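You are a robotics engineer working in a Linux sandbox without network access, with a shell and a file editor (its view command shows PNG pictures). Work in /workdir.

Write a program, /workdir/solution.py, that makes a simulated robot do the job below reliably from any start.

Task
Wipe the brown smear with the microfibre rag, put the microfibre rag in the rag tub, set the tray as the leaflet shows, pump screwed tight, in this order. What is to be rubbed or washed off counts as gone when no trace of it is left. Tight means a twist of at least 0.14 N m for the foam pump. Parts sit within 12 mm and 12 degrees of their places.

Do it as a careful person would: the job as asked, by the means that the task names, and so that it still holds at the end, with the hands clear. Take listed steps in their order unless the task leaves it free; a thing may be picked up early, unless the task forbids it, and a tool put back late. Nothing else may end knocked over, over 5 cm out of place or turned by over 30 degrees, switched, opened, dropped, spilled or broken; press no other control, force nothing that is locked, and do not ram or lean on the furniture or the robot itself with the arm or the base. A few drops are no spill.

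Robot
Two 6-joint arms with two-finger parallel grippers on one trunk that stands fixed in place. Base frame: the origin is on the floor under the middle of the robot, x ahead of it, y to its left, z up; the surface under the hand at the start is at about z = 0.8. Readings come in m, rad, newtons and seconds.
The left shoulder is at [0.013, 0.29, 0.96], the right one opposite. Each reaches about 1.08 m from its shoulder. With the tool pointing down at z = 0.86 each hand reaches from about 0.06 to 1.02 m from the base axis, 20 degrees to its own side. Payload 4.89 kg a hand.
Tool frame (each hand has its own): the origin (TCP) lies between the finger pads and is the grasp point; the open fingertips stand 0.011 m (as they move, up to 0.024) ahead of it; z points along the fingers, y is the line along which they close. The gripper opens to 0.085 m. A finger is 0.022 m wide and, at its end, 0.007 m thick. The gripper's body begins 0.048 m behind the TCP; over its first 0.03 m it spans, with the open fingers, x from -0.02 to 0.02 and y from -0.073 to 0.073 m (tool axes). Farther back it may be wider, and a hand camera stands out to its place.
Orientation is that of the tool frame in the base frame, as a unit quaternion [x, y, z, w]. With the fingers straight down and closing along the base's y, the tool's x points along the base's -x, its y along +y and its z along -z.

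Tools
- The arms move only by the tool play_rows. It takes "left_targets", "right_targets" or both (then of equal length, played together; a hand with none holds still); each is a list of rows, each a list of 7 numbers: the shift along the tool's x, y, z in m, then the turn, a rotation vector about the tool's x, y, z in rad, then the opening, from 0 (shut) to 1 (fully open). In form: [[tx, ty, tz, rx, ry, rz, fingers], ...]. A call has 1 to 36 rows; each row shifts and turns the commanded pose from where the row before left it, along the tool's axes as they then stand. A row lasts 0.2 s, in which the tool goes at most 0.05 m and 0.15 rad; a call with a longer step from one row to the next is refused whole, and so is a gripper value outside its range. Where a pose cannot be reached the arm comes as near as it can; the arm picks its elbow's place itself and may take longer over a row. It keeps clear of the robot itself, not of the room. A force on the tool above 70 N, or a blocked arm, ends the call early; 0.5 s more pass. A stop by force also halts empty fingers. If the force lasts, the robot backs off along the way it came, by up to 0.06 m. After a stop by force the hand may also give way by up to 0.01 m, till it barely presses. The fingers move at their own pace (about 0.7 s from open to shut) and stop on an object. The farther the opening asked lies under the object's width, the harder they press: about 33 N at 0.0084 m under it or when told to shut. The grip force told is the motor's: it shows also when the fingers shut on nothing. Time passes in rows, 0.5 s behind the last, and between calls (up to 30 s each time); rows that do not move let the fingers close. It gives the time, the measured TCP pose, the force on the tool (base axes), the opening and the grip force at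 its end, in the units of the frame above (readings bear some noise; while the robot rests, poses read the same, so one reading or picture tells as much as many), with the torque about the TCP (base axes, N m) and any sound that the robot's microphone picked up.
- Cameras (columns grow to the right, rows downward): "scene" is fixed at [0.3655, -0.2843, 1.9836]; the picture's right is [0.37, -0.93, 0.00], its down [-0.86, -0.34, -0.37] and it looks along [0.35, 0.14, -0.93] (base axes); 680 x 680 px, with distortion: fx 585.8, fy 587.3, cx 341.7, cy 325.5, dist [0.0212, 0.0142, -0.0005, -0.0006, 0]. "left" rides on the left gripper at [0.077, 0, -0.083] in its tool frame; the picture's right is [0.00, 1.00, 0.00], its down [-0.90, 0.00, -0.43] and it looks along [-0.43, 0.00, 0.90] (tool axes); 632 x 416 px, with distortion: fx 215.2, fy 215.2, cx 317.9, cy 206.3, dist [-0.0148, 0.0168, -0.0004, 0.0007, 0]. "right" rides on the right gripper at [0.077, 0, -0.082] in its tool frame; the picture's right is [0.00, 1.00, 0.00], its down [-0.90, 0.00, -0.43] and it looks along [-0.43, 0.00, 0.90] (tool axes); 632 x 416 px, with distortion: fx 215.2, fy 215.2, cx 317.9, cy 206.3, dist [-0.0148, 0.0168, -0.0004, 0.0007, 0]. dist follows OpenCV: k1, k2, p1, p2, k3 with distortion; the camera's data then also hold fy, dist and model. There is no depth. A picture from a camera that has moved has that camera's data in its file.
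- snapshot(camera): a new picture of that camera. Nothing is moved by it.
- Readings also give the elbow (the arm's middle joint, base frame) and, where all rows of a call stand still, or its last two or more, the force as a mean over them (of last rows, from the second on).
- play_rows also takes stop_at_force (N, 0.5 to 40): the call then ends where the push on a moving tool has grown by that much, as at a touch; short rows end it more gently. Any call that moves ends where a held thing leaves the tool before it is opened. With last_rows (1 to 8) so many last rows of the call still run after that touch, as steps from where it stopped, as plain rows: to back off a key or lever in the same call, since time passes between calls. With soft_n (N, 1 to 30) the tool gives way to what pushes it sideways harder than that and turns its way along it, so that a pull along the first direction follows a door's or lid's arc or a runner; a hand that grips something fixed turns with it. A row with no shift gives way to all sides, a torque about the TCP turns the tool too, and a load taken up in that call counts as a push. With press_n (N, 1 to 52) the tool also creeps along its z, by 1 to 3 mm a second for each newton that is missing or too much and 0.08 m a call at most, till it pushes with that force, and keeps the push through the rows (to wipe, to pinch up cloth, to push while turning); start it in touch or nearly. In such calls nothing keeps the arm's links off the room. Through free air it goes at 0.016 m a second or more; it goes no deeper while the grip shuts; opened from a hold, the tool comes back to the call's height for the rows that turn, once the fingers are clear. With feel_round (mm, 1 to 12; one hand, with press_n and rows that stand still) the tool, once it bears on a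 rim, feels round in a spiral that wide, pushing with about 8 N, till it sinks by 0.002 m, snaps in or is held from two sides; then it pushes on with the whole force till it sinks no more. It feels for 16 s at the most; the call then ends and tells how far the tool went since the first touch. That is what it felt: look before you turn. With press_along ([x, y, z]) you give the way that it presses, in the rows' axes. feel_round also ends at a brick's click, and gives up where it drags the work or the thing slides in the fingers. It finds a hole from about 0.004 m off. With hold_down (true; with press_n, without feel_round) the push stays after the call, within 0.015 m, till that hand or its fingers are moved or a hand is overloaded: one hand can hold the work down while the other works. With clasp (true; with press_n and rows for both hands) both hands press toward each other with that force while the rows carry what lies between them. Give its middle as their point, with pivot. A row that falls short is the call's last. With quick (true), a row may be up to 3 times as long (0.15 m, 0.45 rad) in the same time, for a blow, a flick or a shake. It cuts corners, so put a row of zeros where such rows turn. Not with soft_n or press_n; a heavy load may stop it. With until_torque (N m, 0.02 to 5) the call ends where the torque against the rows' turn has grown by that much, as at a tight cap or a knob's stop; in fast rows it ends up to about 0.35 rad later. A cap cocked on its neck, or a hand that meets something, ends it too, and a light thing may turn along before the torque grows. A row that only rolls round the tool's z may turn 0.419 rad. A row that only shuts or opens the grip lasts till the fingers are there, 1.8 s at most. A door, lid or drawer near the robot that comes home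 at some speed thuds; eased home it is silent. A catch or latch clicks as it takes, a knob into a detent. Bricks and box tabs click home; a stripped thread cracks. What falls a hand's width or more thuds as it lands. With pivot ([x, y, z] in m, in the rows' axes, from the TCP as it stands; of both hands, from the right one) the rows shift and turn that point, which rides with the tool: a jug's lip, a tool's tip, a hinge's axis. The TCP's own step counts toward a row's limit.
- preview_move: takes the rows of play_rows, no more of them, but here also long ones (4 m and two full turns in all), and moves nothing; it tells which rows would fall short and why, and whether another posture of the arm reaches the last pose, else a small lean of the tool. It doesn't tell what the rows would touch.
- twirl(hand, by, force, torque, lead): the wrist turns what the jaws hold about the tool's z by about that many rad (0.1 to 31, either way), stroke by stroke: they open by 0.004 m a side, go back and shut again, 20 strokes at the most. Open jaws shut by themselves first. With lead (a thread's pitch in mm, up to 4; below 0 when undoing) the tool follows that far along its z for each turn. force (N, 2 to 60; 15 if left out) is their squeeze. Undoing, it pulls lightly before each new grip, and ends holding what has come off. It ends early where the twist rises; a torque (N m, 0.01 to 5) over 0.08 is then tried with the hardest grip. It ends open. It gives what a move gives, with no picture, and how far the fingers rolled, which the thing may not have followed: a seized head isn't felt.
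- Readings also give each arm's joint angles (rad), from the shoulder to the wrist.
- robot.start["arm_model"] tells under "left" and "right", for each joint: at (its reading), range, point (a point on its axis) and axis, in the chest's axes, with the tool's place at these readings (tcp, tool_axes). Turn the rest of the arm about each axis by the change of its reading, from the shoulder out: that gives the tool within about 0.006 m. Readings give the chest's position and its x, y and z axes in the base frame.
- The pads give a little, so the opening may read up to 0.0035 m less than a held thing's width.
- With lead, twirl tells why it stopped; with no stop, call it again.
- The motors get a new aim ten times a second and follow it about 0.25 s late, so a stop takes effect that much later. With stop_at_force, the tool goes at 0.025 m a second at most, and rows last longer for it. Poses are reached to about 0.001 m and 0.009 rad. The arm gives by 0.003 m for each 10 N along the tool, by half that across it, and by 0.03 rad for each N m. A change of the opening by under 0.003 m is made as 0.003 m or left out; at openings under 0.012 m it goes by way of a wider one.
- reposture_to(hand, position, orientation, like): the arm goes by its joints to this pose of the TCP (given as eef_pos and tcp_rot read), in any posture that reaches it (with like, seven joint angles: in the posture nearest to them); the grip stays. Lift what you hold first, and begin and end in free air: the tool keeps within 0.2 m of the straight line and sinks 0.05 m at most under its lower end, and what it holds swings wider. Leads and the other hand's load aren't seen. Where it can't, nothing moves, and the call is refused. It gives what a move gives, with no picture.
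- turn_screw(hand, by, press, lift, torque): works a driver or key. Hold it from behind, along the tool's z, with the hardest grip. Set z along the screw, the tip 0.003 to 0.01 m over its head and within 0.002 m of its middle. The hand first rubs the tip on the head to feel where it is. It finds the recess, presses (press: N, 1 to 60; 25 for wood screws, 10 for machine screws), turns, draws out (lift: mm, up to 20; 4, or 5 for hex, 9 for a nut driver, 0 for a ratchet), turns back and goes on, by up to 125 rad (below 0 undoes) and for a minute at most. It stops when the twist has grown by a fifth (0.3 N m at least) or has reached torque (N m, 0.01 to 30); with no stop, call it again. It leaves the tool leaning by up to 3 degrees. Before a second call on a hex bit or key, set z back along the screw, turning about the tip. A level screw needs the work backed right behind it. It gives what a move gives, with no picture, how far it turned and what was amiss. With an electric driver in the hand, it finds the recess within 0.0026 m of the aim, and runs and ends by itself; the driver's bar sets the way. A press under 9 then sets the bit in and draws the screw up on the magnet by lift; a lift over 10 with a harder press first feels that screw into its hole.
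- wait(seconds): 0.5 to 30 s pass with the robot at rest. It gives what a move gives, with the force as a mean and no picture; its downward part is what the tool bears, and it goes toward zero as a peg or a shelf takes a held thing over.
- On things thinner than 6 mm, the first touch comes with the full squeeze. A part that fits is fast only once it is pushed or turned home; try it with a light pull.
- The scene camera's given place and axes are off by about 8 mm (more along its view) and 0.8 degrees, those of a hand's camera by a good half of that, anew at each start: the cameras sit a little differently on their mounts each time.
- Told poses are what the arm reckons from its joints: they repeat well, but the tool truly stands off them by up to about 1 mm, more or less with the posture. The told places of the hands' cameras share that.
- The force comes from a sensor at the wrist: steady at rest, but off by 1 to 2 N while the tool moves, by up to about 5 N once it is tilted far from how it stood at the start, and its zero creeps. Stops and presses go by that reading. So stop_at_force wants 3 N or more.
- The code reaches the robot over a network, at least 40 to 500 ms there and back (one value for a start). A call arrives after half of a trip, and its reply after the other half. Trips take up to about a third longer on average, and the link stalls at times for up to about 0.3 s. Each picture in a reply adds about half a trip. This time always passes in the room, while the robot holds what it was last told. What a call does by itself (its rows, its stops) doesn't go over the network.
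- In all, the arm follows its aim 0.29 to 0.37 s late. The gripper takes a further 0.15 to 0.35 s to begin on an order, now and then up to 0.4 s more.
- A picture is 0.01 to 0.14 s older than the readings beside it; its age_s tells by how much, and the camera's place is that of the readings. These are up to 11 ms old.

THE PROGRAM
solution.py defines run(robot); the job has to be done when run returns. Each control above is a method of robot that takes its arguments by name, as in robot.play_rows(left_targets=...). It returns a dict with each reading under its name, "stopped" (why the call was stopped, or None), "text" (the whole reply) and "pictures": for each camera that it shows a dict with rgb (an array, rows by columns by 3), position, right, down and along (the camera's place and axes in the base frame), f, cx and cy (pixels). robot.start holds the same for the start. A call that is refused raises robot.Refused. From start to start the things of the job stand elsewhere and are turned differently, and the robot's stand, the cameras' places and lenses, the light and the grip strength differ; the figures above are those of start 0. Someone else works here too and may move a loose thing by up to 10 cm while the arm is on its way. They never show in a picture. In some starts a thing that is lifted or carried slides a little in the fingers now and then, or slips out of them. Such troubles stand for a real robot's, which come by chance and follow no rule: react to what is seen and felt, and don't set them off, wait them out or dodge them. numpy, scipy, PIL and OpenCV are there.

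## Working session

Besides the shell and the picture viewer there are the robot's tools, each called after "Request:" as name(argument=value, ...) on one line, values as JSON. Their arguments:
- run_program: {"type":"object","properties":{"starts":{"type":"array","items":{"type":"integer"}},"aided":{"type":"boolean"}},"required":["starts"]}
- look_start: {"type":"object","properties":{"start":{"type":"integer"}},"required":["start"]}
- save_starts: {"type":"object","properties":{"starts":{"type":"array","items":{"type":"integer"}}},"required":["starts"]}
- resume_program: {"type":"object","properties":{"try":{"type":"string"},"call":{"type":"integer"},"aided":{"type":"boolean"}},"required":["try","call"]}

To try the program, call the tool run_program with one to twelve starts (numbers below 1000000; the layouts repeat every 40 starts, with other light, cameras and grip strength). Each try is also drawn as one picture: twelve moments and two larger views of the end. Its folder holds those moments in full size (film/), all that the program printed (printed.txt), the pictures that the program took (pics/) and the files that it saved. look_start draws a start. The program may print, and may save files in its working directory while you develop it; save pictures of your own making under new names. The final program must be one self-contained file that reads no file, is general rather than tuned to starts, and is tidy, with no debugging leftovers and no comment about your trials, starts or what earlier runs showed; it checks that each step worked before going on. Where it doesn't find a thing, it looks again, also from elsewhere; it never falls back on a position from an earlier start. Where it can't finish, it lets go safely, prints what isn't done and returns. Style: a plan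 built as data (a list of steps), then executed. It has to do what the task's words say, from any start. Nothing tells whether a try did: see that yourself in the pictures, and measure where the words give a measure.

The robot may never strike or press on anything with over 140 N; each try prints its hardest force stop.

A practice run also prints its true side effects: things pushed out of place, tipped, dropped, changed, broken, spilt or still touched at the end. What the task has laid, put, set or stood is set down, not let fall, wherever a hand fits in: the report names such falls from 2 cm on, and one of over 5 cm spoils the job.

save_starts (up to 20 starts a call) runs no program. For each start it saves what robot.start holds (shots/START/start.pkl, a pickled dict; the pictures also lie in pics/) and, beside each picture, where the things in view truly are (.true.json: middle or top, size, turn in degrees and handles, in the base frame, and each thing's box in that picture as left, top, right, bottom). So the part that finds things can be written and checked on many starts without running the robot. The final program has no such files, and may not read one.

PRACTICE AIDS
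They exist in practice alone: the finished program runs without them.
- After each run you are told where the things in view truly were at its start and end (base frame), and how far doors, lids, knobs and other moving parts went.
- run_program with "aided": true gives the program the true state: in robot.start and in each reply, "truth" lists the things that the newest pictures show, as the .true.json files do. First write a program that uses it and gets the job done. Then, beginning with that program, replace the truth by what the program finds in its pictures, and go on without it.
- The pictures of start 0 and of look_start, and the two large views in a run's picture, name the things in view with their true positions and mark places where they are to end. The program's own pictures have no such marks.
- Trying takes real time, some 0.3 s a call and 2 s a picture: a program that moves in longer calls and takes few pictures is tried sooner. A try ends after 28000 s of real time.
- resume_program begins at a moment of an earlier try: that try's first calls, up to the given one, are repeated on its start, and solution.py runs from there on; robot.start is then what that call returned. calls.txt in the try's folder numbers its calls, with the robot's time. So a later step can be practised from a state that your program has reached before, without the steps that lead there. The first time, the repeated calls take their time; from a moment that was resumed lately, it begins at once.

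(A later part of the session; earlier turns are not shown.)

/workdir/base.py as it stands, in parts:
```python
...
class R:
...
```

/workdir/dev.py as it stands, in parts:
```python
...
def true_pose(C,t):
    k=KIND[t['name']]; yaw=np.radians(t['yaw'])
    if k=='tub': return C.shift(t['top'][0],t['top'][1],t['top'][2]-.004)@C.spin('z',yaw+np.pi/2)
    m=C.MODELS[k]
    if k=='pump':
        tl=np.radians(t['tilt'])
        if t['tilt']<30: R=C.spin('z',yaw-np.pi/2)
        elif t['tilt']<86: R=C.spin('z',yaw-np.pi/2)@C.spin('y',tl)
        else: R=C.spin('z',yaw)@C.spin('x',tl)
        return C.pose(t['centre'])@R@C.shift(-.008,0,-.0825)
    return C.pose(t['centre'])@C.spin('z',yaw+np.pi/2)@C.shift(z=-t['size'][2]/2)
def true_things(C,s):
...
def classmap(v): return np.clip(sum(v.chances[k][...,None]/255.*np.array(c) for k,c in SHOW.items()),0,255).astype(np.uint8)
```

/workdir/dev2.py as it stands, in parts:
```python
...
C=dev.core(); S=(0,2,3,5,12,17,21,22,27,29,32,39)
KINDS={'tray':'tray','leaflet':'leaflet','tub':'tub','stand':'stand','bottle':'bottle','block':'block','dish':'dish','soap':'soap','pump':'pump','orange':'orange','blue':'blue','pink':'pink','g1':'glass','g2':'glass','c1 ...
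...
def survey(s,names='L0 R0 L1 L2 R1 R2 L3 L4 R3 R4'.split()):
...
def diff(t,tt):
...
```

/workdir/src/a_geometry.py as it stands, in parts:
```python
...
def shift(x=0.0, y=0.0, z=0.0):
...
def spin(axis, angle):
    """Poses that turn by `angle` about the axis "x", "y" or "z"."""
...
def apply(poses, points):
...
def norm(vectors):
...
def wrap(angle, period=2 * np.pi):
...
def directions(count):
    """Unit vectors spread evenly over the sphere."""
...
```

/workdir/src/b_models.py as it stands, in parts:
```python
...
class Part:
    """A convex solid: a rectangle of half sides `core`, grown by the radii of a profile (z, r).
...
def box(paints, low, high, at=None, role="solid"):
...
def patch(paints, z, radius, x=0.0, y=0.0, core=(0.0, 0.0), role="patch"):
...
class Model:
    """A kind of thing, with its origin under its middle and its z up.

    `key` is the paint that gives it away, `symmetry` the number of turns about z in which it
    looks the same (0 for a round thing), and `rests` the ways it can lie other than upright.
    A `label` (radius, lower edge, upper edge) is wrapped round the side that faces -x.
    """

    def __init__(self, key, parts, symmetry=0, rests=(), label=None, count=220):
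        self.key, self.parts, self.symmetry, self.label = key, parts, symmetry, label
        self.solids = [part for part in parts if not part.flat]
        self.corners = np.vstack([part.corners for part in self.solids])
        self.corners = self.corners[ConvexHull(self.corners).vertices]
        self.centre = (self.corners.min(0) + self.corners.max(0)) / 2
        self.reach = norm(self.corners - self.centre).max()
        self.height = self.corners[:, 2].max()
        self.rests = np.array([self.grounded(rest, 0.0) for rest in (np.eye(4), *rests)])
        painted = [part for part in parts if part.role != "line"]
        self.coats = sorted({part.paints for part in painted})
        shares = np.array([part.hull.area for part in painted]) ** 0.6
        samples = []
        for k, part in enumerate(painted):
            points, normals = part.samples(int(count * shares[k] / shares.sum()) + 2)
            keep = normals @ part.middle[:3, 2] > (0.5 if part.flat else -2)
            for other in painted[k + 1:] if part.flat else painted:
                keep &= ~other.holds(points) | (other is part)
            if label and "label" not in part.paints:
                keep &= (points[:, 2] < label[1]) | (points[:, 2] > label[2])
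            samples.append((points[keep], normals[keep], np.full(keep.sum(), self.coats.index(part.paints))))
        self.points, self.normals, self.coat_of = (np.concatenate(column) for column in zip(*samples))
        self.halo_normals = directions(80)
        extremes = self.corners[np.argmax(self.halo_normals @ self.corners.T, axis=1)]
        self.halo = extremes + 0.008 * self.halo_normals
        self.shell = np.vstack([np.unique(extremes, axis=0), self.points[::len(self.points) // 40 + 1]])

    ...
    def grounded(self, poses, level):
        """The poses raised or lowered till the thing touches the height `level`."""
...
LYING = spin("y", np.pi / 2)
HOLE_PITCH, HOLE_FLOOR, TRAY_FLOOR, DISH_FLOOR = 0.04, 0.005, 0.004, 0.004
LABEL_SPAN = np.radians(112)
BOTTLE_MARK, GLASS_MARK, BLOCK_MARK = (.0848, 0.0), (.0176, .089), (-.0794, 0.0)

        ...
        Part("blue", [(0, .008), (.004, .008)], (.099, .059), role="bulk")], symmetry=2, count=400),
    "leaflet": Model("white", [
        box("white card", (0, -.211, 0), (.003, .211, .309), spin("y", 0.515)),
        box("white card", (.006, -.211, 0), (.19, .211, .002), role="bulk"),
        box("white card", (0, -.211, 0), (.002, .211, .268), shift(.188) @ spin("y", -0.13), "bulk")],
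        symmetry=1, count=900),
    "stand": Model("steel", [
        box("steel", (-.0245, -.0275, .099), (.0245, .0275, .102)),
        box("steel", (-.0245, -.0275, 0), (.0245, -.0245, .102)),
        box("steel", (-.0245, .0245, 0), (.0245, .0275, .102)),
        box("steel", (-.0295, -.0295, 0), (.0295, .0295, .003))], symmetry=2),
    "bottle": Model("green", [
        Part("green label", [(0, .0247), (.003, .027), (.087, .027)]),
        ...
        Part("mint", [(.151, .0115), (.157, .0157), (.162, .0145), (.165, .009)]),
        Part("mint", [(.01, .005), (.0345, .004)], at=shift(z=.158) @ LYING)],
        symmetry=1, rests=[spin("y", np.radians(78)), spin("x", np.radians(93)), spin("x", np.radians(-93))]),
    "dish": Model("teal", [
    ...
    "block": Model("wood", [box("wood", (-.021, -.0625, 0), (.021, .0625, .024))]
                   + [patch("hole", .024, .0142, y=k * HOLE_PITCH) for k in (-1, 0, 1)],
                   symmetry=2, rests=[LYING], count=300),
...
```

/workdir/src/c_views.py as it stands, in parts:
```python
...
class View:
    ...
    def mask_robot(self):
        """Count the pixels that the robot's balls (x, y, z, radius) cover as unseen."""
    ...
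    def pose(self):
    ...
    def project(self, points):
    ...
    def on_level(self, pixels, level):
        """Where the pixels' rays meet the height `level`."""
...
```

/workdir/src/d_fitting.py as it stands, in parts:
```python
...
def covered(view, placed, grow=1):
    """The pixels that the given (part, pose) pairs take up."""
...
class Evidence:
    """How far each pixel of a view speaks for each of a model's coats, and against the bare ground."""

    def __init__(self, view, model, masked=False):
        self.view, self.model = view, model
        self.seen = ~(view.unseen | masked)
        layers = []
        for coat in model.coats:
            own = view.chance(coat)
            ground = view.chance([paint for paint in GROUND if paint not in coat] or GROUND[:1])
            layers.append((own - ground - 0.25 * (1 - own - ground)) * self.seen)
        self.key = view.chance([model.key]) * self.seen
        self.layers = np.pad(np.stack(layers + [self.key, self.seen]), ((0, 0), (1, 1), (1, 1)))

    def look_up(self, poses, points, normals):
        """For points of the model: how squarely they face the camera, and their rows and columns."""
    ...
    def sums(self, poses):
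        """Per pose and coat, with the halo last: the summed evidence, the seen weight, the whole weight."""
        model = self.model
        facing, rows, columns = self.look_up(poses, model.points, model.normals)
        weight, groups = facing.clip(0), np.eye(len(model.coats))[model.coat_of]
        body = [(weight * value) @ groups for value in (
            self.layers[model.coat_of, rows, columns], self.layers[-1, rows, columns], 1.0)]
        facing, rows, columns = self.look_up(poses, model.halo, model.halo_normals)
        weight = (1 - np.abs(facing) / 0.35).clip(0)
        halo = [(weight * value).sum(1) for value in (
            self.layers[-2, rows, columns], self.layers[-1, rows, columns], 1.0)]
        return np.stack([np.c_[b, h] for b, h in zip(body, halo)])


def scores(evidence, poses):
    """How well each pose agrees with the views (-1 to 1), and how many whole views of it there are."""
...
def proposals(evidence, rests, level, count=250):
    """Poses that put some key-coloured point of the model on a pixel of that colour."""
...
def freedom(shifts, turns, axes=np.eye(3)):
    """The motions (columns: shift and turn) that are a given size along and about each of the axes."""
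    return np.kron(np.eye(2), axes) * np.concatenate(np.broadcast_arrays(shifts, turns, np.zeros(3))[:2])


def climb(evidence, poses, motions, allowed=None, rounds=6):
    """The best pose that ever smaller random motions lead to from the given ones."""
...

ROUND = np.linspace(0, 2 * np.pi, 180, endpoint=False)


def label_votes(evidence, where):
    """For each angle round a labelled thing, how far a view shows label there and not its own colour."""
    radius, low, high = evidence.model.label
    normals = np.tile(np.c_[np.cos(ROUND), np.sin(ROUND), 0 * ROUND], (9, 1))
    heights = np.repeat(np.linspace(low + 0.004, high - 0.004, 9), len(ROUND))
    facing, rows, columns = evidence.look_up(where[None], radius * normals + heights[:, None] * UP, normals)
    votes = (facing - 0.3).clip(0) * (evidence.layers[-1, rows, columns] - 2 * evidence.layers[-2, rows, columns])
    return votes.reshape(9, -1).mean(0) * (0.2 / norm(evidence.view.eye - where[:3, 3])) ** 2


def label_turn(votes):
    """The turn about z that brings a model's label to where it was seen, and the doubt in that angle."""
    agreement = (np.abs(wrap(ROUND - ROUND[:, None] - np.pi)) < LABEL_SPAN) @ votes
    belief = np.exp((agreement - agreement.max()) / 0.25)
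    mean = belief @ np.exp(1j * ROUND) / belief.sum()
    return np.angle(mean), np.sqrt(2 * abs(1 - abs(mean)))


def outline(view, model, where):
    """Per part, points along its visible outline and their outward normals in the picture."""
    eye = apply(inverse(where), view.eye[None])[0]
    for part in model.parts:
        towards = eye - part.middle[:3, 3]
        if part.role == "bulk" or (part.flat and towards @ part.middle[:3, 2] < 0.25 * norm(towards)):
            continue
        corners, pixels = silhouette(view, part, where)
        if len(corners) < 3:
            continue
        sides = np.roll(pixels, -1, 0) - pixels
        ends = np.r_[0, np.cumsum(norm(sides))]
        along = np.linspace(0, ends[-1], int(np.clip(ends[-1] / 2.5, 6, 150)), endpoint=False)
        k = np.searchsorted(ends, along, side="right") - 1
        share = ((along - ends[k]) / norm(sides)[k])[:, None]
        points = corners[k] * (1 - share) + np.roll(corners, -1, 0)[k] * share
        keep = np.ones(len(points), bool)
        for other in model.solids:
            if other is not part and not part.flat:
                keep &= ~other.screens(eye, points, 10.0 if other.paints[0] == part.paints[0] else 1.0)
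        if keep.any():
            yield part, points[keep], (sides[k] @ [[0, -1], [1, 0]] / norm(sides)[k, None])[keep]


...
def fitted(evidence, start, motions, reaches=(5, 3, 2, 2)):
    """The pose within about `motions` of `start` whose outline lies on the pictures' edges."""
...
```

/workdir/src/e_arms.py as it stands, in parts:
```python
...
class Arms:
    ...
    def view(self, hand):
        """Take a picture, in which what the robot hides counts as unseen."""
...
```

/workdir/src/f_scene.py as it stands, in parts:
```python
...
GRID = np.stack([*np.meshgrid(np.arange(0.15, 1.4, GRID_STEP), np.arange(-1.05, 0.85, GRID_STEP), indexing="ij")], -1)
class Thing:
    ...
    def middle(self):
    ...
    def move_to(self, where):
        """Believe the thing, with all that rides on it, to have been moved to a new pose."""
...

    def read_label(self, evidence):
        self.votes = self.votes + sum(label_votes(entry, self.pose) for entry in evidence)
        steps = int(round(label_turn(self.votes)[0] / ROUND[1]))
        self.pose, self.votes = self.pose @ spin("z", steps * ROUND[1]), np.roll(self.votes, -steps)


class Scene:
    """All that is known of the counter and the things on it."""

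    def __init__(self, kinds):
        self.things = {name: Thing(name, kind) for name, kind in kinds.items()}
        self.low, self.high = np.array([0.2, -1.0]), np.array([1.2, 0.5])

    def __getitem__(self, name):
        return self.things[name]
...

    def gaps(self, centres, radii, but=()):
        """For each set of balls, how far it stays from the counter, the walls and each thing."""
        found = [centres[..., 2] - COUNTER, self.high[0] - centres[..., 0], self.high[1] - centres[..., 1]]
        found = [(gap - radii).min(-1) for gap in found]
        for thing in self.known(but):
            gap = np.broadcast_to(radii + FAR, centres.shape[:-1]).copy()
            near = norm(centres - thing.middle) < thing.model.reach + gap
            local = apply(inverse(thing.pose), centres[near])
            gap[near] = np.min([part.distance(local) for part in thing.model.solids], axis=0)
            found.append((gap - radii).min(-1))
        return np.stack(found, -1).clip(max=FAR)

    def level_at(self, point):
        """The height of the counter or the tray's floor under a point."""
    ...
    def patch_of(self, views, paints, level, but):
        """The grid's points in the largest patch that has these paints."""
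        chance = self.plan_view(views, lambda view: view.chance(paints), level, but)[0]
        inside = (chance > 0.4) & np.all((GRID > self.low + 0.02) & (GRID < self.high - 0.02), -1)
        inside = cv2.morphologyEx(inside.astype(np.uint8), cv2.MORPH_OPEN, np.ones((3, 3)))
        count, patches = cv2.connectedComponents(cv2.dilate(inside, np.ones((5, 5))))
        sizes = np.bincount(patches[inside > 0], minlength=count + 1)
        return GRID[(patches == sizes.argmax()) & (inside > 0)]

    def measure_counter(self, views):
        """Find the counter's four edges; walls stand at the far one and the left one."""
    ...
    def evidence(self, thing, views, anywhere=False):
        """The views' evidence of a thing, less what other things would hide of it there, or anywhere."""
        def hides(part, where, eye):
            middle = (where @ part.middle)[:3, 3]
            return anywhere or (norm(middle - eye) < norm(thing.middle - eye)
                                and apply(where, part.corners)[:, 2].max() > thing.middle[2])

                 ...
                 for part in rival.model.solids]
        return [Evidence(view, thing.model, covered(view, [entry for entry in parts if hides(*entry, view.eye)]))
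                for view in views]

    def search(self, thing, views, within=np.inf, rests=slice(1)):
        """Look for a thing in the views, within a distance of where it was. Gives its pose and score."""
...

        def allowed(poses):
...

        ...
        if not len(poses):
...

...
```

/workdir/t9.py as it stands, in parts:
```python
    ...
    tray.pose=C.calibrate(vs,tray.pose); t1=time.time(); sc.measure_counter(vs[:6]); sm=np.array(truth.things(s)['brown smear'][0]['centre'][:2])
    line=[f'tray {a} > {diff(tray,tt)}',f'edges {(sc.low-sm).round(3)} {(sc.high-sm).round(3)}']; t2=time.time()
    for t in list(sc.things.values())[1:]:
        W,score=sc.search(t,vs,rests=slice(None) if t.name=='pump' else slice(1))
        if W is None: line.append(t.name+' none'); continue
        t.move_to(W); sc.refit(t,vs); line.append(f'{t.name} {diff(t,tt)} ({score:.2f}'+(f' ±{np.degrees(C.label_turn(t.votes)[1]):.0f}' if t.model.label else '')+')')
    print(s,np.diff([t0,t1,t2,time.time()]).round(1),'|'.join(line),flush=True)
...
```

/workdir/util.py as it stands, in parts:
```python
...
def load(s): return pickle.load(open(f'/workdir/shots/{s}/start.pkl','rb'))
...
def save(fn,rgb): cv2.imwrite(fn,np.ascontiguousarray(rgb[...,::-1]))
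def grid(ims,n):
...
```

View /workdir/v/a.png

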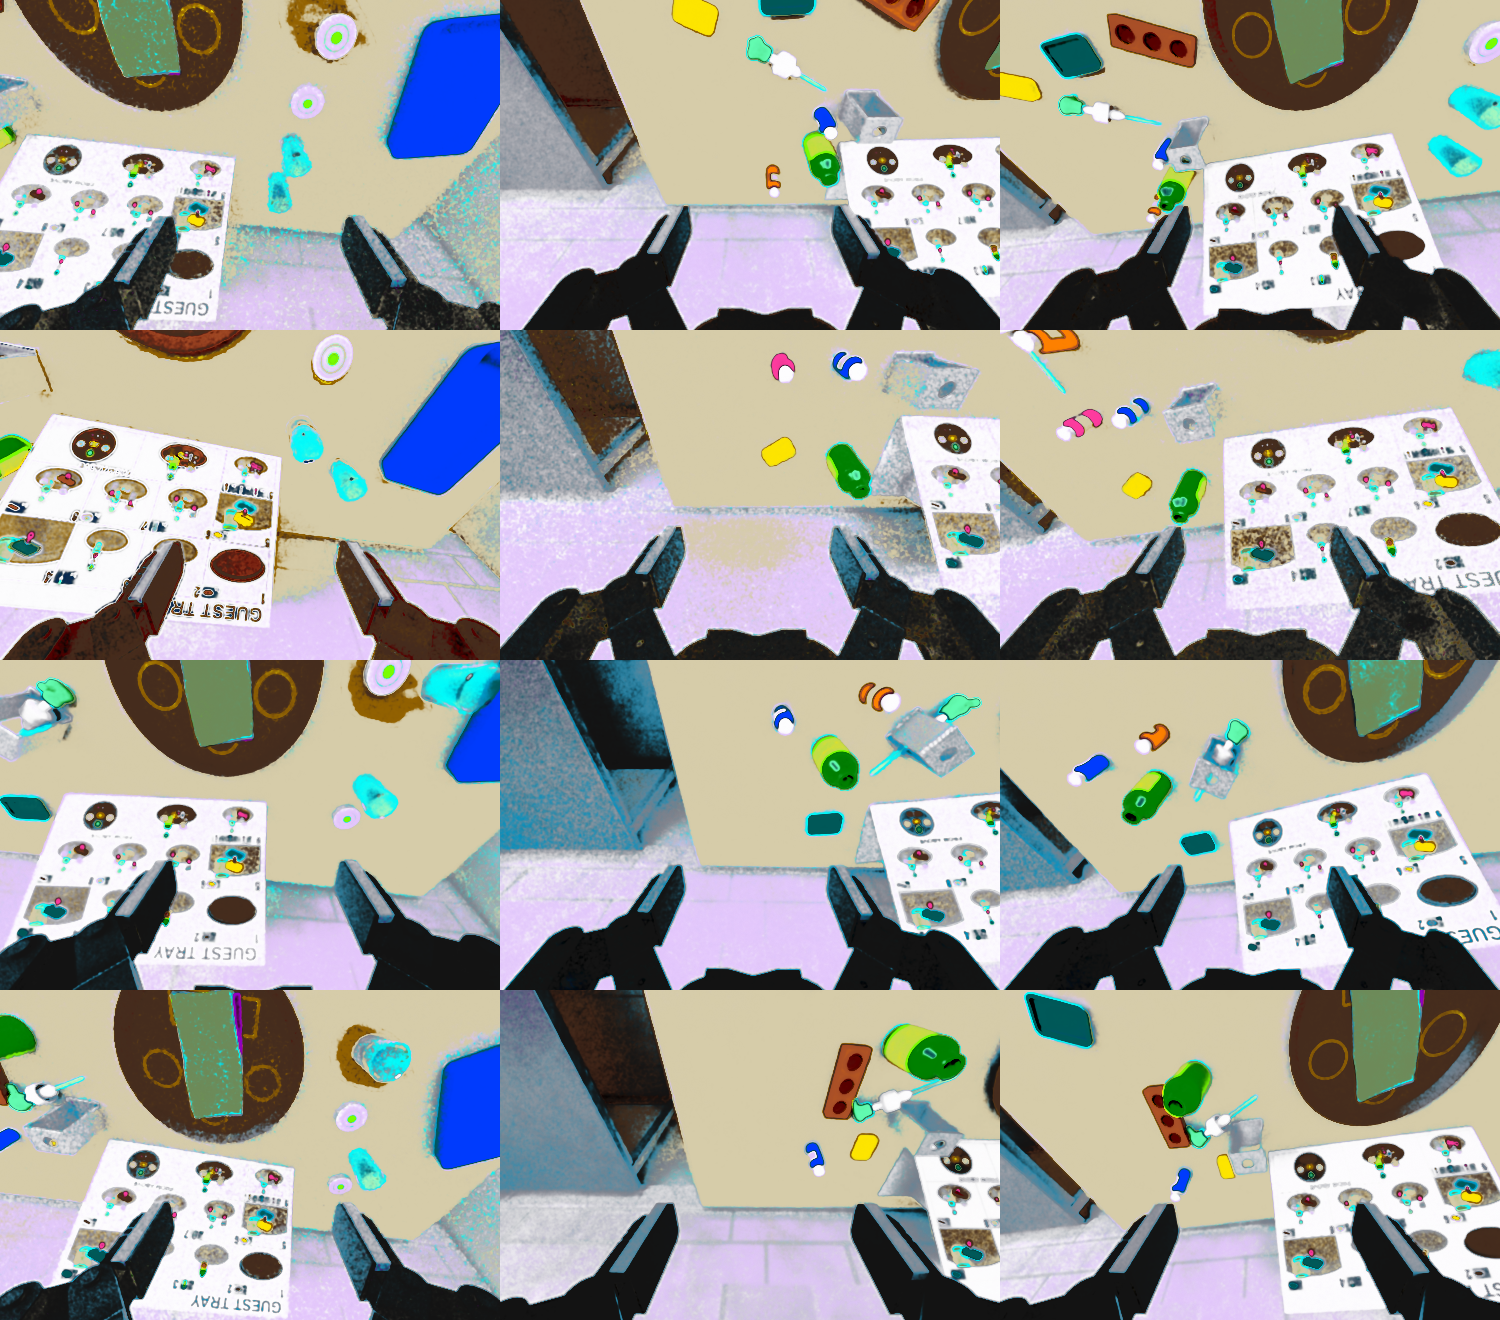

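```bash
cd /workdir; python - <<'E'
p='src/b_models.py'; s=open(p).read()
i=s.index('    "leaflet": Model('); j=s.index('    "bottle": Model(')
s=s[:i]+'''    "leaflet": Model("white", [
        box("white", (0, -.211, 0), (.003, .211, .309), spin("y", 0.515)),
        box("white card steel counter", (.006, -.211, 0), (.19, .211, .002), role="bulk"),
        box("white card steel counter", (0, -.211, 0), (.002, .211, .268), shift(.188) @ spin("y", -0.13), "bulk")],
        symmetry=1, count=900),
    "stand": Model("steel", [box("steel white card murk", low, high) for low, high in (
        ((-.0245, -.0275, .099), (.0245, .0275, .102)), ((-.0245, -.0275, 0), (.0245, -.0245, .102)),
        ((-.0245, .0245, 0), (.0245, .0275, .102)), ((-.0295, -.0295, 0), (.0295, .0295, .003)))], symmetry=2),
'''+s[j:]
s=s.replace('patch("hole", .024','patch("hole wood brown black", .024')
s=s.replace('''        self.halo_normals = directions(80)
        extremes = self.corners[np.argmax(self.halo_normals @ self.corners.T, axis=1)]
        self.halo = extremes + 0.008 * self.halo_normals
''','''        self.halo_normals = directions(160)
        heights = self.halo_normals @ self.corners.T
        extremes = self.corners[heights.argmax(1)]
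        blend = np.exp((heights - heights.max(1, keepdims=True)) / (0.25 * self.reach))
        rims = blend @ self.corners / blend.sum(1, keepdims=True)
        self.halo = rims + (heights.max(1) + 0.006 - np.sum(rims * self.halo_normals, 1))[:, None] * self.halo_normals
''')
s=s.replace("np.unique(extremes, axis=0)","np.unique(extremes[::2], axis=0)")
open(p,'w').write(s)

p='src/f_scene.py'; s=open(p).read()
i=s.index('    def search(')
s=s[:i]+'''    def plausible(self, thing, poses):
        """Whether the thing would be on the counter in these poses, and not inside another."""
        points = apply(poses, thing.model.shell)
        return (np.all((points[..., :2] > self.low - 0.02) & (points[..., :2] < self.high + 0.01), (1, 2))
                & (poses[:, 0, 0] > (0.85 if thing.name == "leaflet" else -2))
                & (self.gaps(thing.model.middle(poses)[:, None], 0.005, [thing, self["tray"]]).min(-1) > 0))

    def search(self, thing, views, within=np.inf, tumbled=False):
        """Look for a thing in the views, within a distance of where it was. Gives its pose and score."""
        model, evidence = thing.model, self.evidence(thing, views, anywhere=True)
        tumbled |= thing.name == "pump"

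        def allowed(poses):
            near = thing.pose is None or norm((model.middle(poses) - thing.middle)[:, :2]) < within
            return self.plausible(thing, poses) & near

        rests = model.rests if tumbled else model.rests[:1]
        poses = np.concatenate([proposals(entry, rests, COUNTER, 3000 // len(views)) for entry in evidence])
        poses = poses[allowed(poses)]
        if not len(poses):
            return None, -1.0
        size = 0.004 + 0.08 * model.reach
        where = climb(evidence, poses[::1 + len(poses) // 800], freedom([size, size, 0], [0, 0, 0.3]), allowed)
        where = model.grounded(where, self.level_at(model.middle(where) * [1, 1, 0] + (COUNTER + 0.01) * UP))
        return where, scores(evidence, where[None])[0][0]

    def refit(self, thing, views):
        """Sharpen a thing's pose. All but the pump only slide and turn on what they rest on."""
        model, evidence = thing.model, self.evidence(thing, views)
        if thing.name == "pump":
            motions = freedom(0.004, 0.12)
            for _ in range(2):
                thing.pose = climb(evidence, thing.pose @ spin("z", ROUND[::8]), motions)
        else:
            motions = freedom([0.004, 0.004, 0], [0, 0, 0.15 * (model.symmetry > 0 and not model.label
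                                                                 or not thing.upright)])
        reaches = (10, 7, 5, 3, 2, 2) if model.reach > 0.1 else (5, 3, 2, 2)
        thing.pose = fitted(evidence, thing.pose, motions, reaches)
        if model.label:
            thing.read_label(evidence)
'''
open(p,'w').write(s)
p='src/d_fitting.py'; s=open(p).read()
s=s.replace("return np.kron(np.eye(2), axes) * np.concatenate(np.broadcast_arrays(shifts, turns, np.zeros(3))[:2])","return np.kron(np.eye(2), axes) * np.r_[np.ones(3) * shifts, np.ones(3) * turns]")
open(p,'w').write(s)
p='t9.py'; s=open(p).read()
s=s.replace(",rests=slice(None) if t.name=='pump' else slice(1))",")")
s=s.replace("line.append(f'{t.name} {diff","(t.name in SHOW) and line.append(f'{t.name} {diff").replace("ims=[]","ims=[]; SHOW=sys.argv[2].split(',') if len(sys.argv)>2 else KINDS")
s=s.replace("line=[f'tray {a} > {diff(tray,tt)}',f'edges {(sc.low-sm).round(3)} {(sc.high-sm).round(3)}']","line=[]")
open(p,'w').write(s)
E
python t9.py S leaflet,stand,pump,block,dish,g1
```

```text
0 [ 1.9  0.2 15. ] leaflet 1.048,-0.189,2 (0.49)|stand 0.867,-0.393,73 (0.50)|block -0.8,-0.0,0d (0.69)|dish -1.0,0.2,0d (0.81)|pump 2.6,-1.6,1.8,33d (0.71)|g1 -0.2,0.8 (0.48)
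2 [ 1.7  0.2 15.6] leaflet 0.975,-0.130,-9 (0.54)|stand 0.777,-0.361,78 (0.71)|block -0.6,-0.7,0d (0.69)|dish -0.0,-0.3,4d (0.38)|pump -3.8,2.4,-3.4,69d (0.65)|g1 -0.1,0.5 (0.50)
3 [ 1.7  0.2 16. ] leaflet 1.052,-0.001,-0 (0.49)|stand 0.871,-0.236,87 (0.58)|block 0.2,-0.8,0d (0.65)|dish -1.6,-2.2,2d (0.73)|pump -0.8,-1.5,29d (0.57)|g1 1.0,0.8 (0.48)
5 [ 1.7  0.2 15. ] leaflet 0.945,-0.111,-2 (0.46)|stand 0.769,-0.338,101 (0.32)|block 0.5,-0.1,0d (0.55)|dish -1.4,-1.8,2d (0.66)|pump 0.9,-6.5,3.6,49d (0.36)|g1 0.3,0.4 (0.34)
12 [ 1.6  0.2 14.6] leaflet 0.949,-0.048,-3 (0.52)|stand 0.771,-0.287,87 (0.54)|block -0.1,-0.6,0d (0.58)|dish -0.9,2.4,0d (0.88)|pump -0.0,-0.8,6d (0.31)|g1 0.4,0.4 (0.44)
17 [ 1.6  0.1 13.8] leaflet 0.946,-0.159,-1 (0.52)|stand 1.059,-0.819,1 (0.57)|block -0.9,-0.1,0d (0.71)|dish -0.7,-0.6,1d (0.67)|pump -1.4,-2.1,3.7,167d (0.36)|g1 -0.6,0.6 (0.52)
21 [ 1.5  0.1 13.9] leaflet 0.953,-0.119,-1 (0.49)|stand 0.771,-0.336,110 (0.55)|block -0.1,1.7,0d (0.65)|dish -0.9,1.8,0d (0.78)|pump -0.2,0.1,-1.3,47d (0.61)|g1 51.6,-444.6 (0.62)
22 [ 1.6  0.2 13.9] leaflet 1.030,-0.115,7 (0.56)|stand 0.806,-0.317,130 (0.62)|block -0.5,-0.4,0d (0.68)|dish -1.8,-1.4,0d (0.77)|pump -0.5,-3.3,2.4,168d (0.36)|g1 -0.5,0.1 (0.64)
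27 [ 1.6  0.1 13.8] leaflet 0.310,-0.674,-1 (0.58)|stand 0.872,-0.277,70 (0.84)|block -0.6,-0.3,0d (0.59)|dish -2.1,-1.1,0d (0.72)|pump -0.5,-1.5,176d (0.41)|g1 1.0,-0.0 (0.50)
29 [ 1.6  0.2 14.6] leaflet 1.005,-0.104,-5 (0.46)|stand 0.821,-0.334,-83 (0.39)|block 0.5,0.2,0d (0.59)|dish -0.6,1.2,0d (0.77)|pump -0.1,-1.7,8d (0.72)|g1 0.1,-0.6 (0.44)
32 [ 1.5  0.2 14.2] leaflet 1.078,-0.046,-1 (0.51)|stand 0.918,-0.289,77 (0.53)|block -0.8,-0.0,0d (0.62)|dish -2.1,1.4,4d (0.79)|pump -2.2,-0.8,162d (0.60)|g1 0.2,0.3 (0.53)
39 [ 1.6  0.2 16. ] leaflet 1.041,-0.119,-3 (0.49)|stand 0.865,-0.340,53 (0.57)|block -0.8,0.0,0d (0.75)|dish -0.9,-0.4,1d (0.81)|pump 5.1,-1.9,-15.1,175d (0.67)|g1 -0.5,0.7 (0.55)
```

```bash
cd /workdir; cat >> dev2.py <<'E'
def zoom(v,placed,P,size,out=250,cls=False):
    uv=v.project(np.array(P)); h=size*v.camera.focal[0]/max((np.array(P)-v.eye)@v.pose[:3,2],.02)/2; k=out/(2*h)
    M=np.array([[1/k,0,uv[0]-h],[0,1/k,uv[1]-h]])
    src=dev.classmap(v) if cls else np.clip(v.colour**.7*170,0,255).astype(np.uint8)
    im=cv2.warpAffine(src,M,(out,out),flags=cv2.INTER_CUBIC|cv2.WARP_INVERSE_MAP)
    for m,W,*col in placed:
        for part,pts,n in C.outline(v,m,W):
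            for a in (v.project(C.apply(W,pts))-uv+h)*k: cv2.circle(im,tuple(a.round().clip(-9,9999).astype(int)),1,col[0] if col else (255,0,0),-1)
    return np.ascontiguousarray(im[::-1,::-1])
E
cat > t8.py <<'E'
from dev2 import *
ims=[]
for s in (0,2,5,17,21,22,27,32,39,3):
    vs=survey(s); sc=C.Scene(KINDS); tt=dev.true_things(C,s); cal=pickle.load(open('cal2.pkl','rb'))[s]
    for v in vs: v.camera.mount=cal['left' if v.name[0]=='L' else 'right']; v.mask_robot()
    for n in 'tray bottle block dish soap orange blue pink'.split(): sc[n].move_to([T for k,T in tt if k==n][0])
    sc.measure_counter(vs[:6])
    for n in('leaflet','stand','pump'):
        t=sc[n]; W,score=sc.search(t,vs); t.move_to(W); sc.refit(t,vs)
    T=[T for k,T in tt if k=='pump'][0]; ev=sc.evidence(t,vs); sight=[C.scores([e],t.pose[None])[1][0]/C.norm(e.view.eye-t.middle) for e in ev]
    print(s,diff(t,tt),C.scores(ev,np.array([t.pose,T]))[0])
    for k in np.argsort(sight)[::-1][:2]: ims.append(zoom(vs[k],[(t.model,t.pose)],t.middle,.2,300))
save('v/a.png',grid(ims,5))
E
python t8.py
```

```text
0 1.3,-0.7,1.6,23d [0.726  0.6893]
2 -3.6,2.2,-3.1,66d [0.6895 0.5678]
5 2.9,-8.7,7.7,88d [0.4368 0.3959]
17 0.2,-3.1,-3.5,173d [ 0.4545 -0.6134]
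21 -0.1,0.3,-1.5,49d [ 0.5191 -0.0538]
22 1.0,-1.1,-11.9,171d [ 0.528  -0.4082]
27 -0.3,-1.9,1.4,176d [ 0.4369 -0.258 ]
32 -2.3,-1.0,1.5,165d [0.5963 0.0312]
39 2.7,1.1,-14.2,174d [ 0.7034 -0.4759]
3 -0.2,-1.2,39d [0.6982 0.2405]
```

View /workdir/v/a.png

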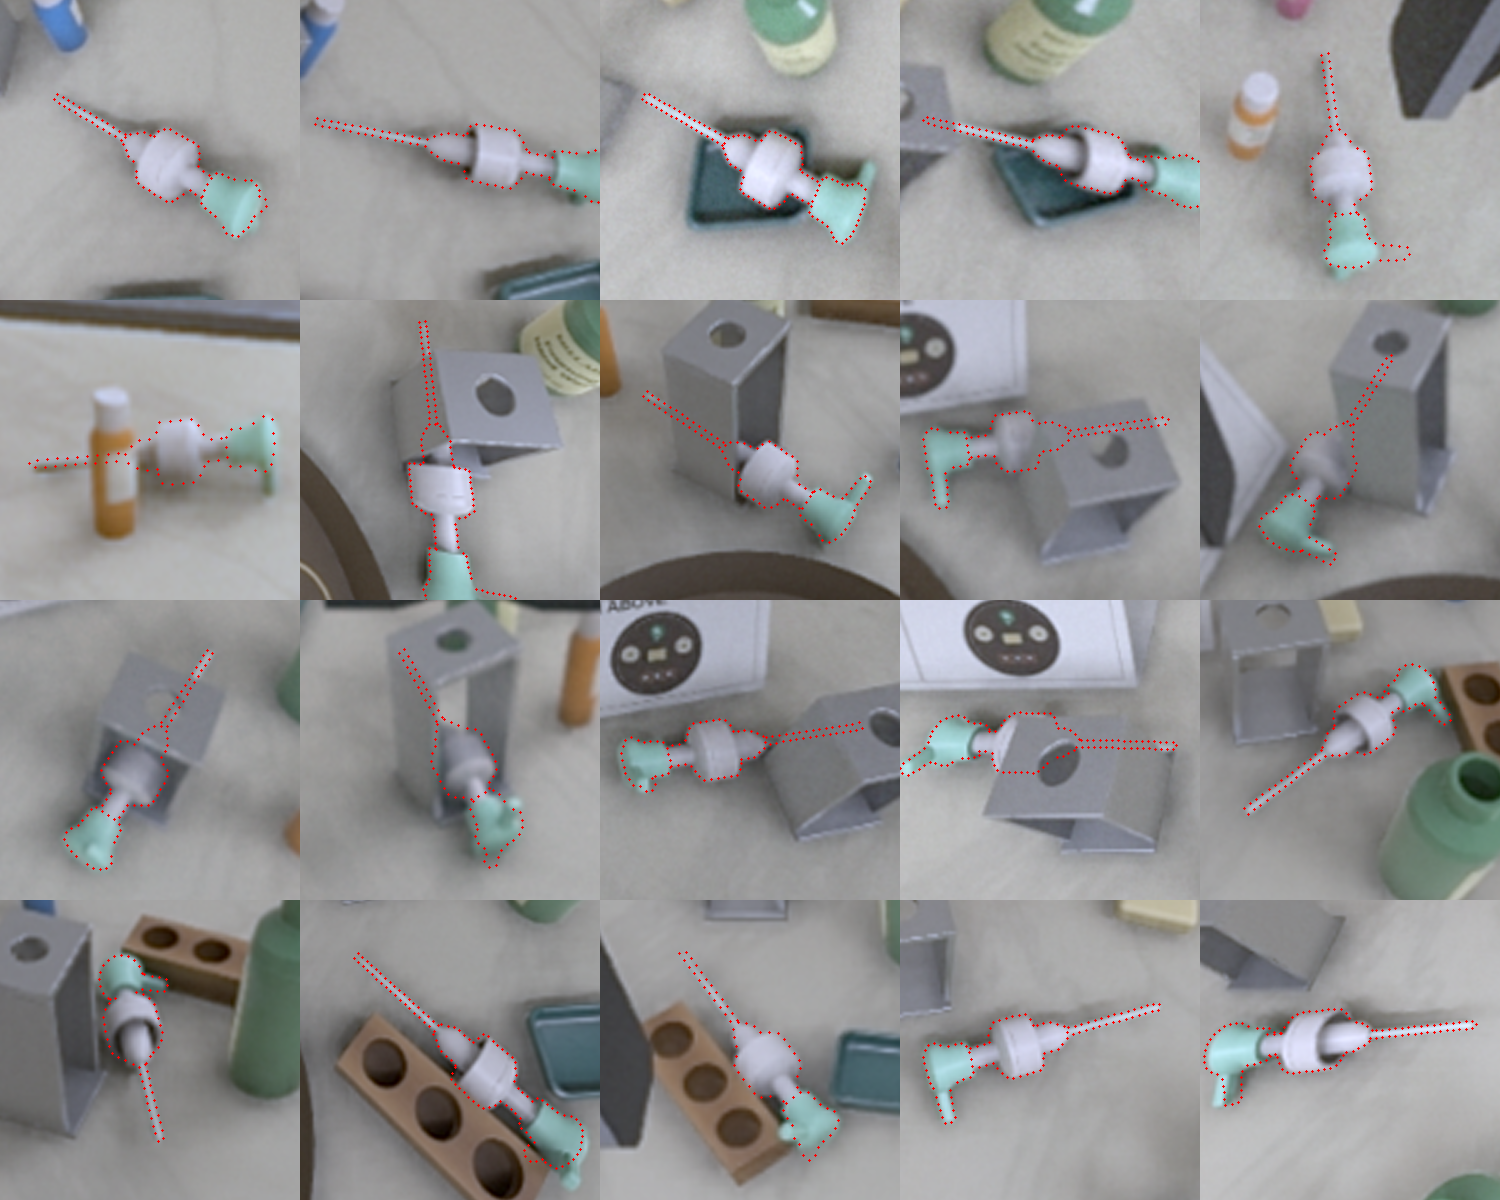

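```bash
cd /workdir; python - <<'E'
p='src/b_models.py'; s=open(p).read()
s=s.replace('Part("mint", [(.01, .005), (.0345, .004)], at=shift(z=.158) @ LYING)],\n        symmetry=1, rests=[spin("y", np.radians(78)),','Part("mint", [(-.0345, .004), (-.01, .005)], at=shift(z=NOZZLE_HEIGHT) @ LYING)],\n        symmetry=1, rests=[spin("y", np.radians(-78)),')
s=s.replace("LABEL_SPAN = np.radians(112)\n","LABEL_SPAN, NOZZLE_SPAN, NOZZLE_HEIGHT = np.radians(112), np.radians(9), 0.158\n")
s=s.replace('''    A `label` (radius, lower edge, upper edge) is wrapped round the side that faces -x.
''','''    Its front is its -x side; a `label` (radius, lower edge, upper edge) is wrapped round that.
''')
open(p,'w').write(s)

p='src/d_fitting.py'; s=open(p).read()
i=s.index('ROUND = '); j=s.index('def outline(')
s=s[:i]+'''ROUND = np.linspace(0, 2 * np.pi, 180, endpoint=False)
SPOKES = np.c_[np.cos(ROUND), np.sin(ROUND), 0 * ROUND]


def label_votes(evidence, where):
    """For each angle round a labelled thing, how well a view agrees with its label being centred there."""
    radius, low, high = evidence.model.label
    points = radius * SPOKES + np.linspace(low + 0.004, high - 0.004, 9)[:, None, None] * UP
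    facing, rows, columns = evidence.look_up(where[None], points.reshape(-1, 3), np.tile(SPOKES, (9, 1)))
    key, seen = evidence.layers[-2:, rows, columns]
    votes = ((facing - 0.3).clip(0) * (seen - 2 * key)).reshape(9, -1).mean(0)
    return (np.abs(wrap(ROUND - ROUND[:, None])) < LABEL_SPAN) @ votes


def nozzle_votes(evidence, where):
    """For each angle round the pump, how well a view agrees with its nozzle pointing there."""
    points = np.linspace(0.02, 0.032, 5)[:, None, None] * SPOKES + NOZZLE_HEIGHT * UP
    _, rows, columns = evidence.look_up(where[None], points.reshape(-1, 3), np.tile(SPOKES, (5, 1)))
    key, seen = evidence.layers[-2:, rows, columns]
    body = np.pad(covered(evidence.view, [(part, where) for part in evidence.model.solids[:-1]], 2), 1)
    votes = (~body[rows, columns] * (key - 0.35 * seen)).reshape(5, -1).mean(0)
    return (np.abs(wrap(ROUND - ROUND[:, None])) < NOZZLE_SPAN) @ votes


def front_of(votes):
    """The angle that the votes speak for, and the doubt in it."""
    belief = np.exp((votes - votes.max()) / 0.25)
    mean = belief @ np.exp(1j * ROUND) / belief.sum()
    offsets = wrap(ROUND - np.angle(mean))
    return ROUND[np.argmax(belief * (2 - np.abs(offsets).clip(max=1)))], np.sqrt(belief @ offsets ** 2 / belief.sum())


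'''+s[j:]
s=s.replace('''        self.seen = ~(view.unseen | masked)
''','''        self.seen = ~(view.unseen | masked)
        heeded = self.seen + doubt * (masked & ~view.unseen)
''').replace("def __init__(self, view, model, masked=False):","def __init__(self, view, model, masked=False, doubt=0.0):")
s=s.replace("np.stack(layers + [self.key, self.seen])","np.stack(layers + [heeded, self.key, self.seen], dtype=np.float32)")
s=s.replace("self.layers[model.coat_of, rows, columns], self.layers[-1, rows, columns], 1.0)]","self.layers[model.coat_of, rows, columns], self.layers[-3, rows, columns], 1.0)]")
s=s.replace('''    """How far each pixel of a view speaks for each of a model's coats, and against the bare ground."""
''','''    """How far each pixel of a view speaks for each of a model's coats, and against the bare ground.

    Pixels that are `masked` tell nothing, but water the rest down by the share `doubt`.
    """
''')
open(p,'w').write(s)

p='src/f_scene.py'; s=open(p).read()
i=s.index('    def read_label'); j=s.index('class Scene')
s=s[:i]+'''    def find_front(self, evidence):
        """Add what the views show of the label or nozzle to what was seen before, and turn the pose to it."""
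        for entry in evidence:
            votes = (label_votes if self.model.label else nozzle_votes)(entry, self.pose)
            self.votes = self.votes + votes * (0.2 / norm(entry.view.eye - self.middle)) ** 2
        turn = front_of(self.votes)[0] - np.pi
        self.pose, self.votes = self.pose @ spin("z", turn), np.roll(self.votes, -round(turn / ROUND[1]))


'''+s[j:]
s=s.replace('''        return [Evidence(view, thing.model, covered(view, [entry for entry in parts if hides(*entry, view.eye)]))
                for view in views]
''','''        found = []
        for view in views:
            masked = covered(view, [entry for entry in parts if hides(*entry, view.eye)])
            if anywhere:
                masked |= ~covered(view, [(self.worktop, np.eye(4))], 0)
            found.append(Evidence(view, thing.model, masked, 0.3 * anywhere))
        return found
''')
s=s.replace('''                masked |= ~covered(view, [(self.worktop, np.eye(4))], 0)
''','''                masked |= ~self.on_counter(view.ground_points)
''')
s=s.replace('''    def gaps(self''','''    def on_counter(self, points, inset=0.0):
        x, y = points[..., 0], points[..., 1]
        return (x > self.low[0] + inset) & (x < self.high[0] - inset) & (y > self.low[1] + inset) & (y < self.high[1] - inset)

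    def gaps(self''')
s=s.replace("np.all((GRID > self.low + 0.02) & (GRID < self.high - 0.02), -1)","self.on_counter(GRID, 0.02)")
s=s.replace('''        points = apply(poses, thing.model.shell)
        return (np.all((points[..., :2] > self.low - 0.02) & (points[..., :2] < self.high + 0.01), (1, 2))
                & (poses[:, 0, 0] > (0.85 if thing.name == "leaflet" else -2))
                & (self.gaps(thing.model.middle(poses)[:, None], 0.005, [thing, self["tray"]]).min(-1) > 0))
''','''        middles = thing.model.middle(poses)
        if thing.name == "leaflet":
            return self.on_counter(middles) & (poses[:, 0, 0] > 0.85) & (poses[:, 0, 3] > self["tray"].middle[0])
        return self.on_counter(middles) & (self.gaps(middles[:, None], 0.005, [thing, self["tray"]]).min(-1) > 0)
''')
s=s.replace('''            for _ in range(2):
                thing.pose = climb(evidence, thing.pose @ spin("z", ROUND[::8]), motions)
''','''            thing.pose = thing.pose @ spin("z", 0.0)
''')
open(p,'w').write(s)
E
python - <<'E'
p='/workdir/src/f_scene.py'; s=open(p).read()
i=s.index('        where = model.grounded(where, self.level_at(')
s=s[:i]+'''        where = model.grounded(where, self.level_at(model.middle(where) * [1, 1, 0] + (COUNTER + 0.01) * UP))
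        if thing.name == "pump":
            where = climb(evidence, where[None].repeat(6, 0), freedom(0.005, 0.15), allowed, 9)
        return where, scores(evidence, where[None])[0][0]

    def refit(self, thing, views):
        """Sharpen a thing's pose. All but the pump only slide and turn on what they rest on."""
        model, evidence = thing.model, self.evidence(thing, views)
        if thing.name == "pump":
            motions = freedom(0.004, [0.1, 0.1, 0], thing.pose[:3, :3])
        else:
            turns = model.symmetry > 0 and not model.label or not thing.upright
            motions = freedom([0.004, 0.004, 0], [0, 0, 0.15 * turns])
        thing.pose = fitted(evidence, thing.pose, motions, (10, 7, 5, 3, 2, 2) if model.reach > 0.1 else (5, 3, 2, 2))
        if model.label or thing.name == "pump":
            thing.find_front(evidence)
'''
s=s.replace("self.on_counter(view.ground_points)","self.on_counter(view.on_level(view.camera.pixels, COUNTER))")
open(p,'w').write(s)
p='/workdir/dev.py'; s=open(p).read()
s=s.replace("return C.pose(t['centre'])@R@C.shift(-.008,0,-.0825)","return C.pose(t['centre'])@R@C.shift(-.008,0,-.0825)@C.spin('z',np.pi)")
open(p,'w').write(s)
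E
cd /workdir; sed -i 's/C.label_turn(t.votes)/C.front_of(t.votes)/' t9.py; python t9.py S leaflet,stand,g1,g2,bottle,orange,blue,pink & python t8.py; wait
```

```text
0 [ 2.   0.2 17.2] leaflet 1.048,-0.188,2 (0.41)|stand 0.872,-0.389,-178 (0.51)|bottle -1.1,0.0,13d (0.54 ±19)|orange -0.8,-1.5,66d (0.43 ±42)|blue -0.8,-0.3,4d (0.48 ±17)|pink -0.4,-0.3,1d (0.40 ±5)|g1 -0.2,0.9 (0.46)|g2 -0.5,-0.1 (0.46)
2 [ 1.7  0.2 18.6] leaflet 0.975,-0.130,-9 (0.50)|stand 0.777,-0.360,78 (0.71)|bottle 0.8,-1.1,25d (0.61 ±25)|orange -0.6,-0.3,8d (0.35 ±7)|blue -0.7,-0.8,5d (0.60 ±24)|pink -0.2,-1.4,27d (0.67 ±39)|g1 -0.2,0.5 (0.49)|g2 -0.5,0.6 (0.41)
3 [ 2.   0.2 18.9] leaflet 1.052,-0.001,-0 (0.43)|stand 0.871,-0.236,89 (0.58)|bottle -1.5,-0.6,4d (0.52 ±34)|orange -0.5,-0.9,8d (0.52 ±4)|blue -0.7,-0.4,31d (0.57 ±20)|pink -0.8,-0.5,4d (0.71 ±9)|g1 1.0,0.6 (0.47)|g2 2.2,0.0 (0.48)
0 2.0,-0.9,1.8,28d [0.7081 0.6395]
2 -0.2,0.5,30d [0.711 0.52 ]
5 2.4,4.5,19.1,148d [0.4124 0.3506]
17 -0.0,-0.9,170d [ 0.5095 -0.5849]
21 0.5,1.3,42d [ 0.4602 -0.1185]
22 -0.5,-2.7,167d [ 0.5572 -0.4426]
27 61.0,106.0,-2.8,172d [ 0.2724 -0.2727]
32 -2.9,-0.1,1.4,164d [ 0.5775 -0.0173]
39 -2.1,4.9,-9.6,175d [ 0.6673 -0.5115]
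3 -0.8,-1.7,1.3,16d [0.6502 0.2452]
5 [ 1.8  0.2 17.1] leaflet 0.945,-0.111,-2 (0.42)|stand 0.770,-0.336,122 (0.32)|bottle -0.2,0.8,5d (0.68 ±6)|orange -0.8,-1.0,10d (0.42 ±8)|blue -0.6,-0.3,21d (0.50 ±23)|pink -1.0,-0.3,3d (0.68 ±23)|g1 -0.1,-0.2 (0.33)|g2 0.4,-0.6 (0.35)
12 [ 1.9  0.2 21.7] leaflet 0.949,-0.048,-3 (0.46)|stand 0.769,-0.290,84 (0.53)|bottle -1.1,-3.5,3d (0.70 ±28)|orange -0.1,-0.2,29d (0.41 ±17)|blue 0.2,-0.0,22d (0.55 ±17)|pink -0.3,-0.3,2d (0.37 ±51)|g1 0.4,0.4 (0.43)|g2 0.5,0.4 (0.37)
17 [ 2.1  0.2 22.2] leaflet 0.946,-0.159,-1 (0.45)|stand 0.704,-0.379,103 (0.50)|bottle -0.4,0.9,10d (0.58 ±26)|orange -0.5,-0.5,5d (0.56 ±5)|blue -0.4,-0.1,14d (0.52 ±35)|pink -0.5,-1.3,0d (0.40 ±49)|g1 -0.7,0.6 (0.52)|g2 0.1,-0.2 (0.49)
21 [ 1.7  0.2 20. ] leaflet 0.932,-0.126,-7 (0.42)|stand 0.771,-0.337,111 (0.51)|bottle 0.2,-0.1,3d (0.70 ±6)|orange -0.2,0.9,10d (0.46 ±4)|blue -0.2,0.8,9d (0.60 ±19)|pink -0.2,1.2,17d (0.61 ±28)|g1 0.1,1.0 (0.43)|g2 0.0,0.7 (0.40)
22 [ 1.8  0.2 16.9] leaflet 1.030,-0.115,7 (0.49)|stand 0.807,-0.317,128 (0.62)|bottle -1.0,-1.6,2d (0.64 ±11)|orange -1.6,-1.4,12d (0.40 ±5)|blue -1.3,-1.1,3d (0.55 ±13)|pink -1.2,-0.8,8d (0.54 ±12)|g1 -0.4,-0.4 (0.57)|g2 -0.7,-0.1 (0.57)
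27 [ 1.8  0.2 16.1] leaflet 0.921,-0.223,-6 (0.44)|stand 0.772,-0.435,2 (0.70)|bottle -1.3,-1.3,3d (0.55 ±54)|orange -0.4,-1.1,10d (0.46 ±4)|blue -0.8,0.2,6d (0.60 ±5)|pink -1.5,-0.0,5d (0.51 ±24)|g1 0.8,-0.2 (0.50)|g2 0.1,0.1 (0.47)
29 [ 1.5  0.1 15.8] leaflet 0.999,-0.105,-6 (0.40)|stand 0.822,-0.333,-174 (0.40)|bottle 0.6,0.5,3d (0.70 ±9)|orange 0.3,-0.4,15d (0.35 ±26)|blue -0.6,-0.6,4d (0.65 ±16)|pink -0.0,0.0,15d (0.71 ±42)|g1 0.2,-0.2 (0.47)|g2 0.1,0.4 (0.40)
32 [ 1.7  0.2 19.2] leaflet 1.078,-0.046,-1 (0.46)|stand 0.918,-0.289,77 (0.51)|bottle -0.1,-0.0,1d (0.72 ±9)|orange -1.2,-0.1,9d (0.39 ±13)|blue -1.6,-0.7,5d (0.63 ±6)|pink -0.5,-0.7,8d (0.43 ±11)|g1 0.1,0.2 (0.53)|g2 -0.4,0.1 (0.33)
39 [ 1.7  0.2 17. ] leaflet 1.041,-0.118,-3 (0.44)|stand 0.865,-0.339,64 (0.57)|bottle 0.4,-0.1,3d (0.70 ±4)|orange -0.3,0.5,61d (0.40 ±28)|blue -1.1,-0.1,10d (0.66 ±6)|pink -0.5,0.2,4d (0.48 ±12)|g1 -0.2,0.5 (0.54)|g2 -0.8,0.5 (0.59)
```

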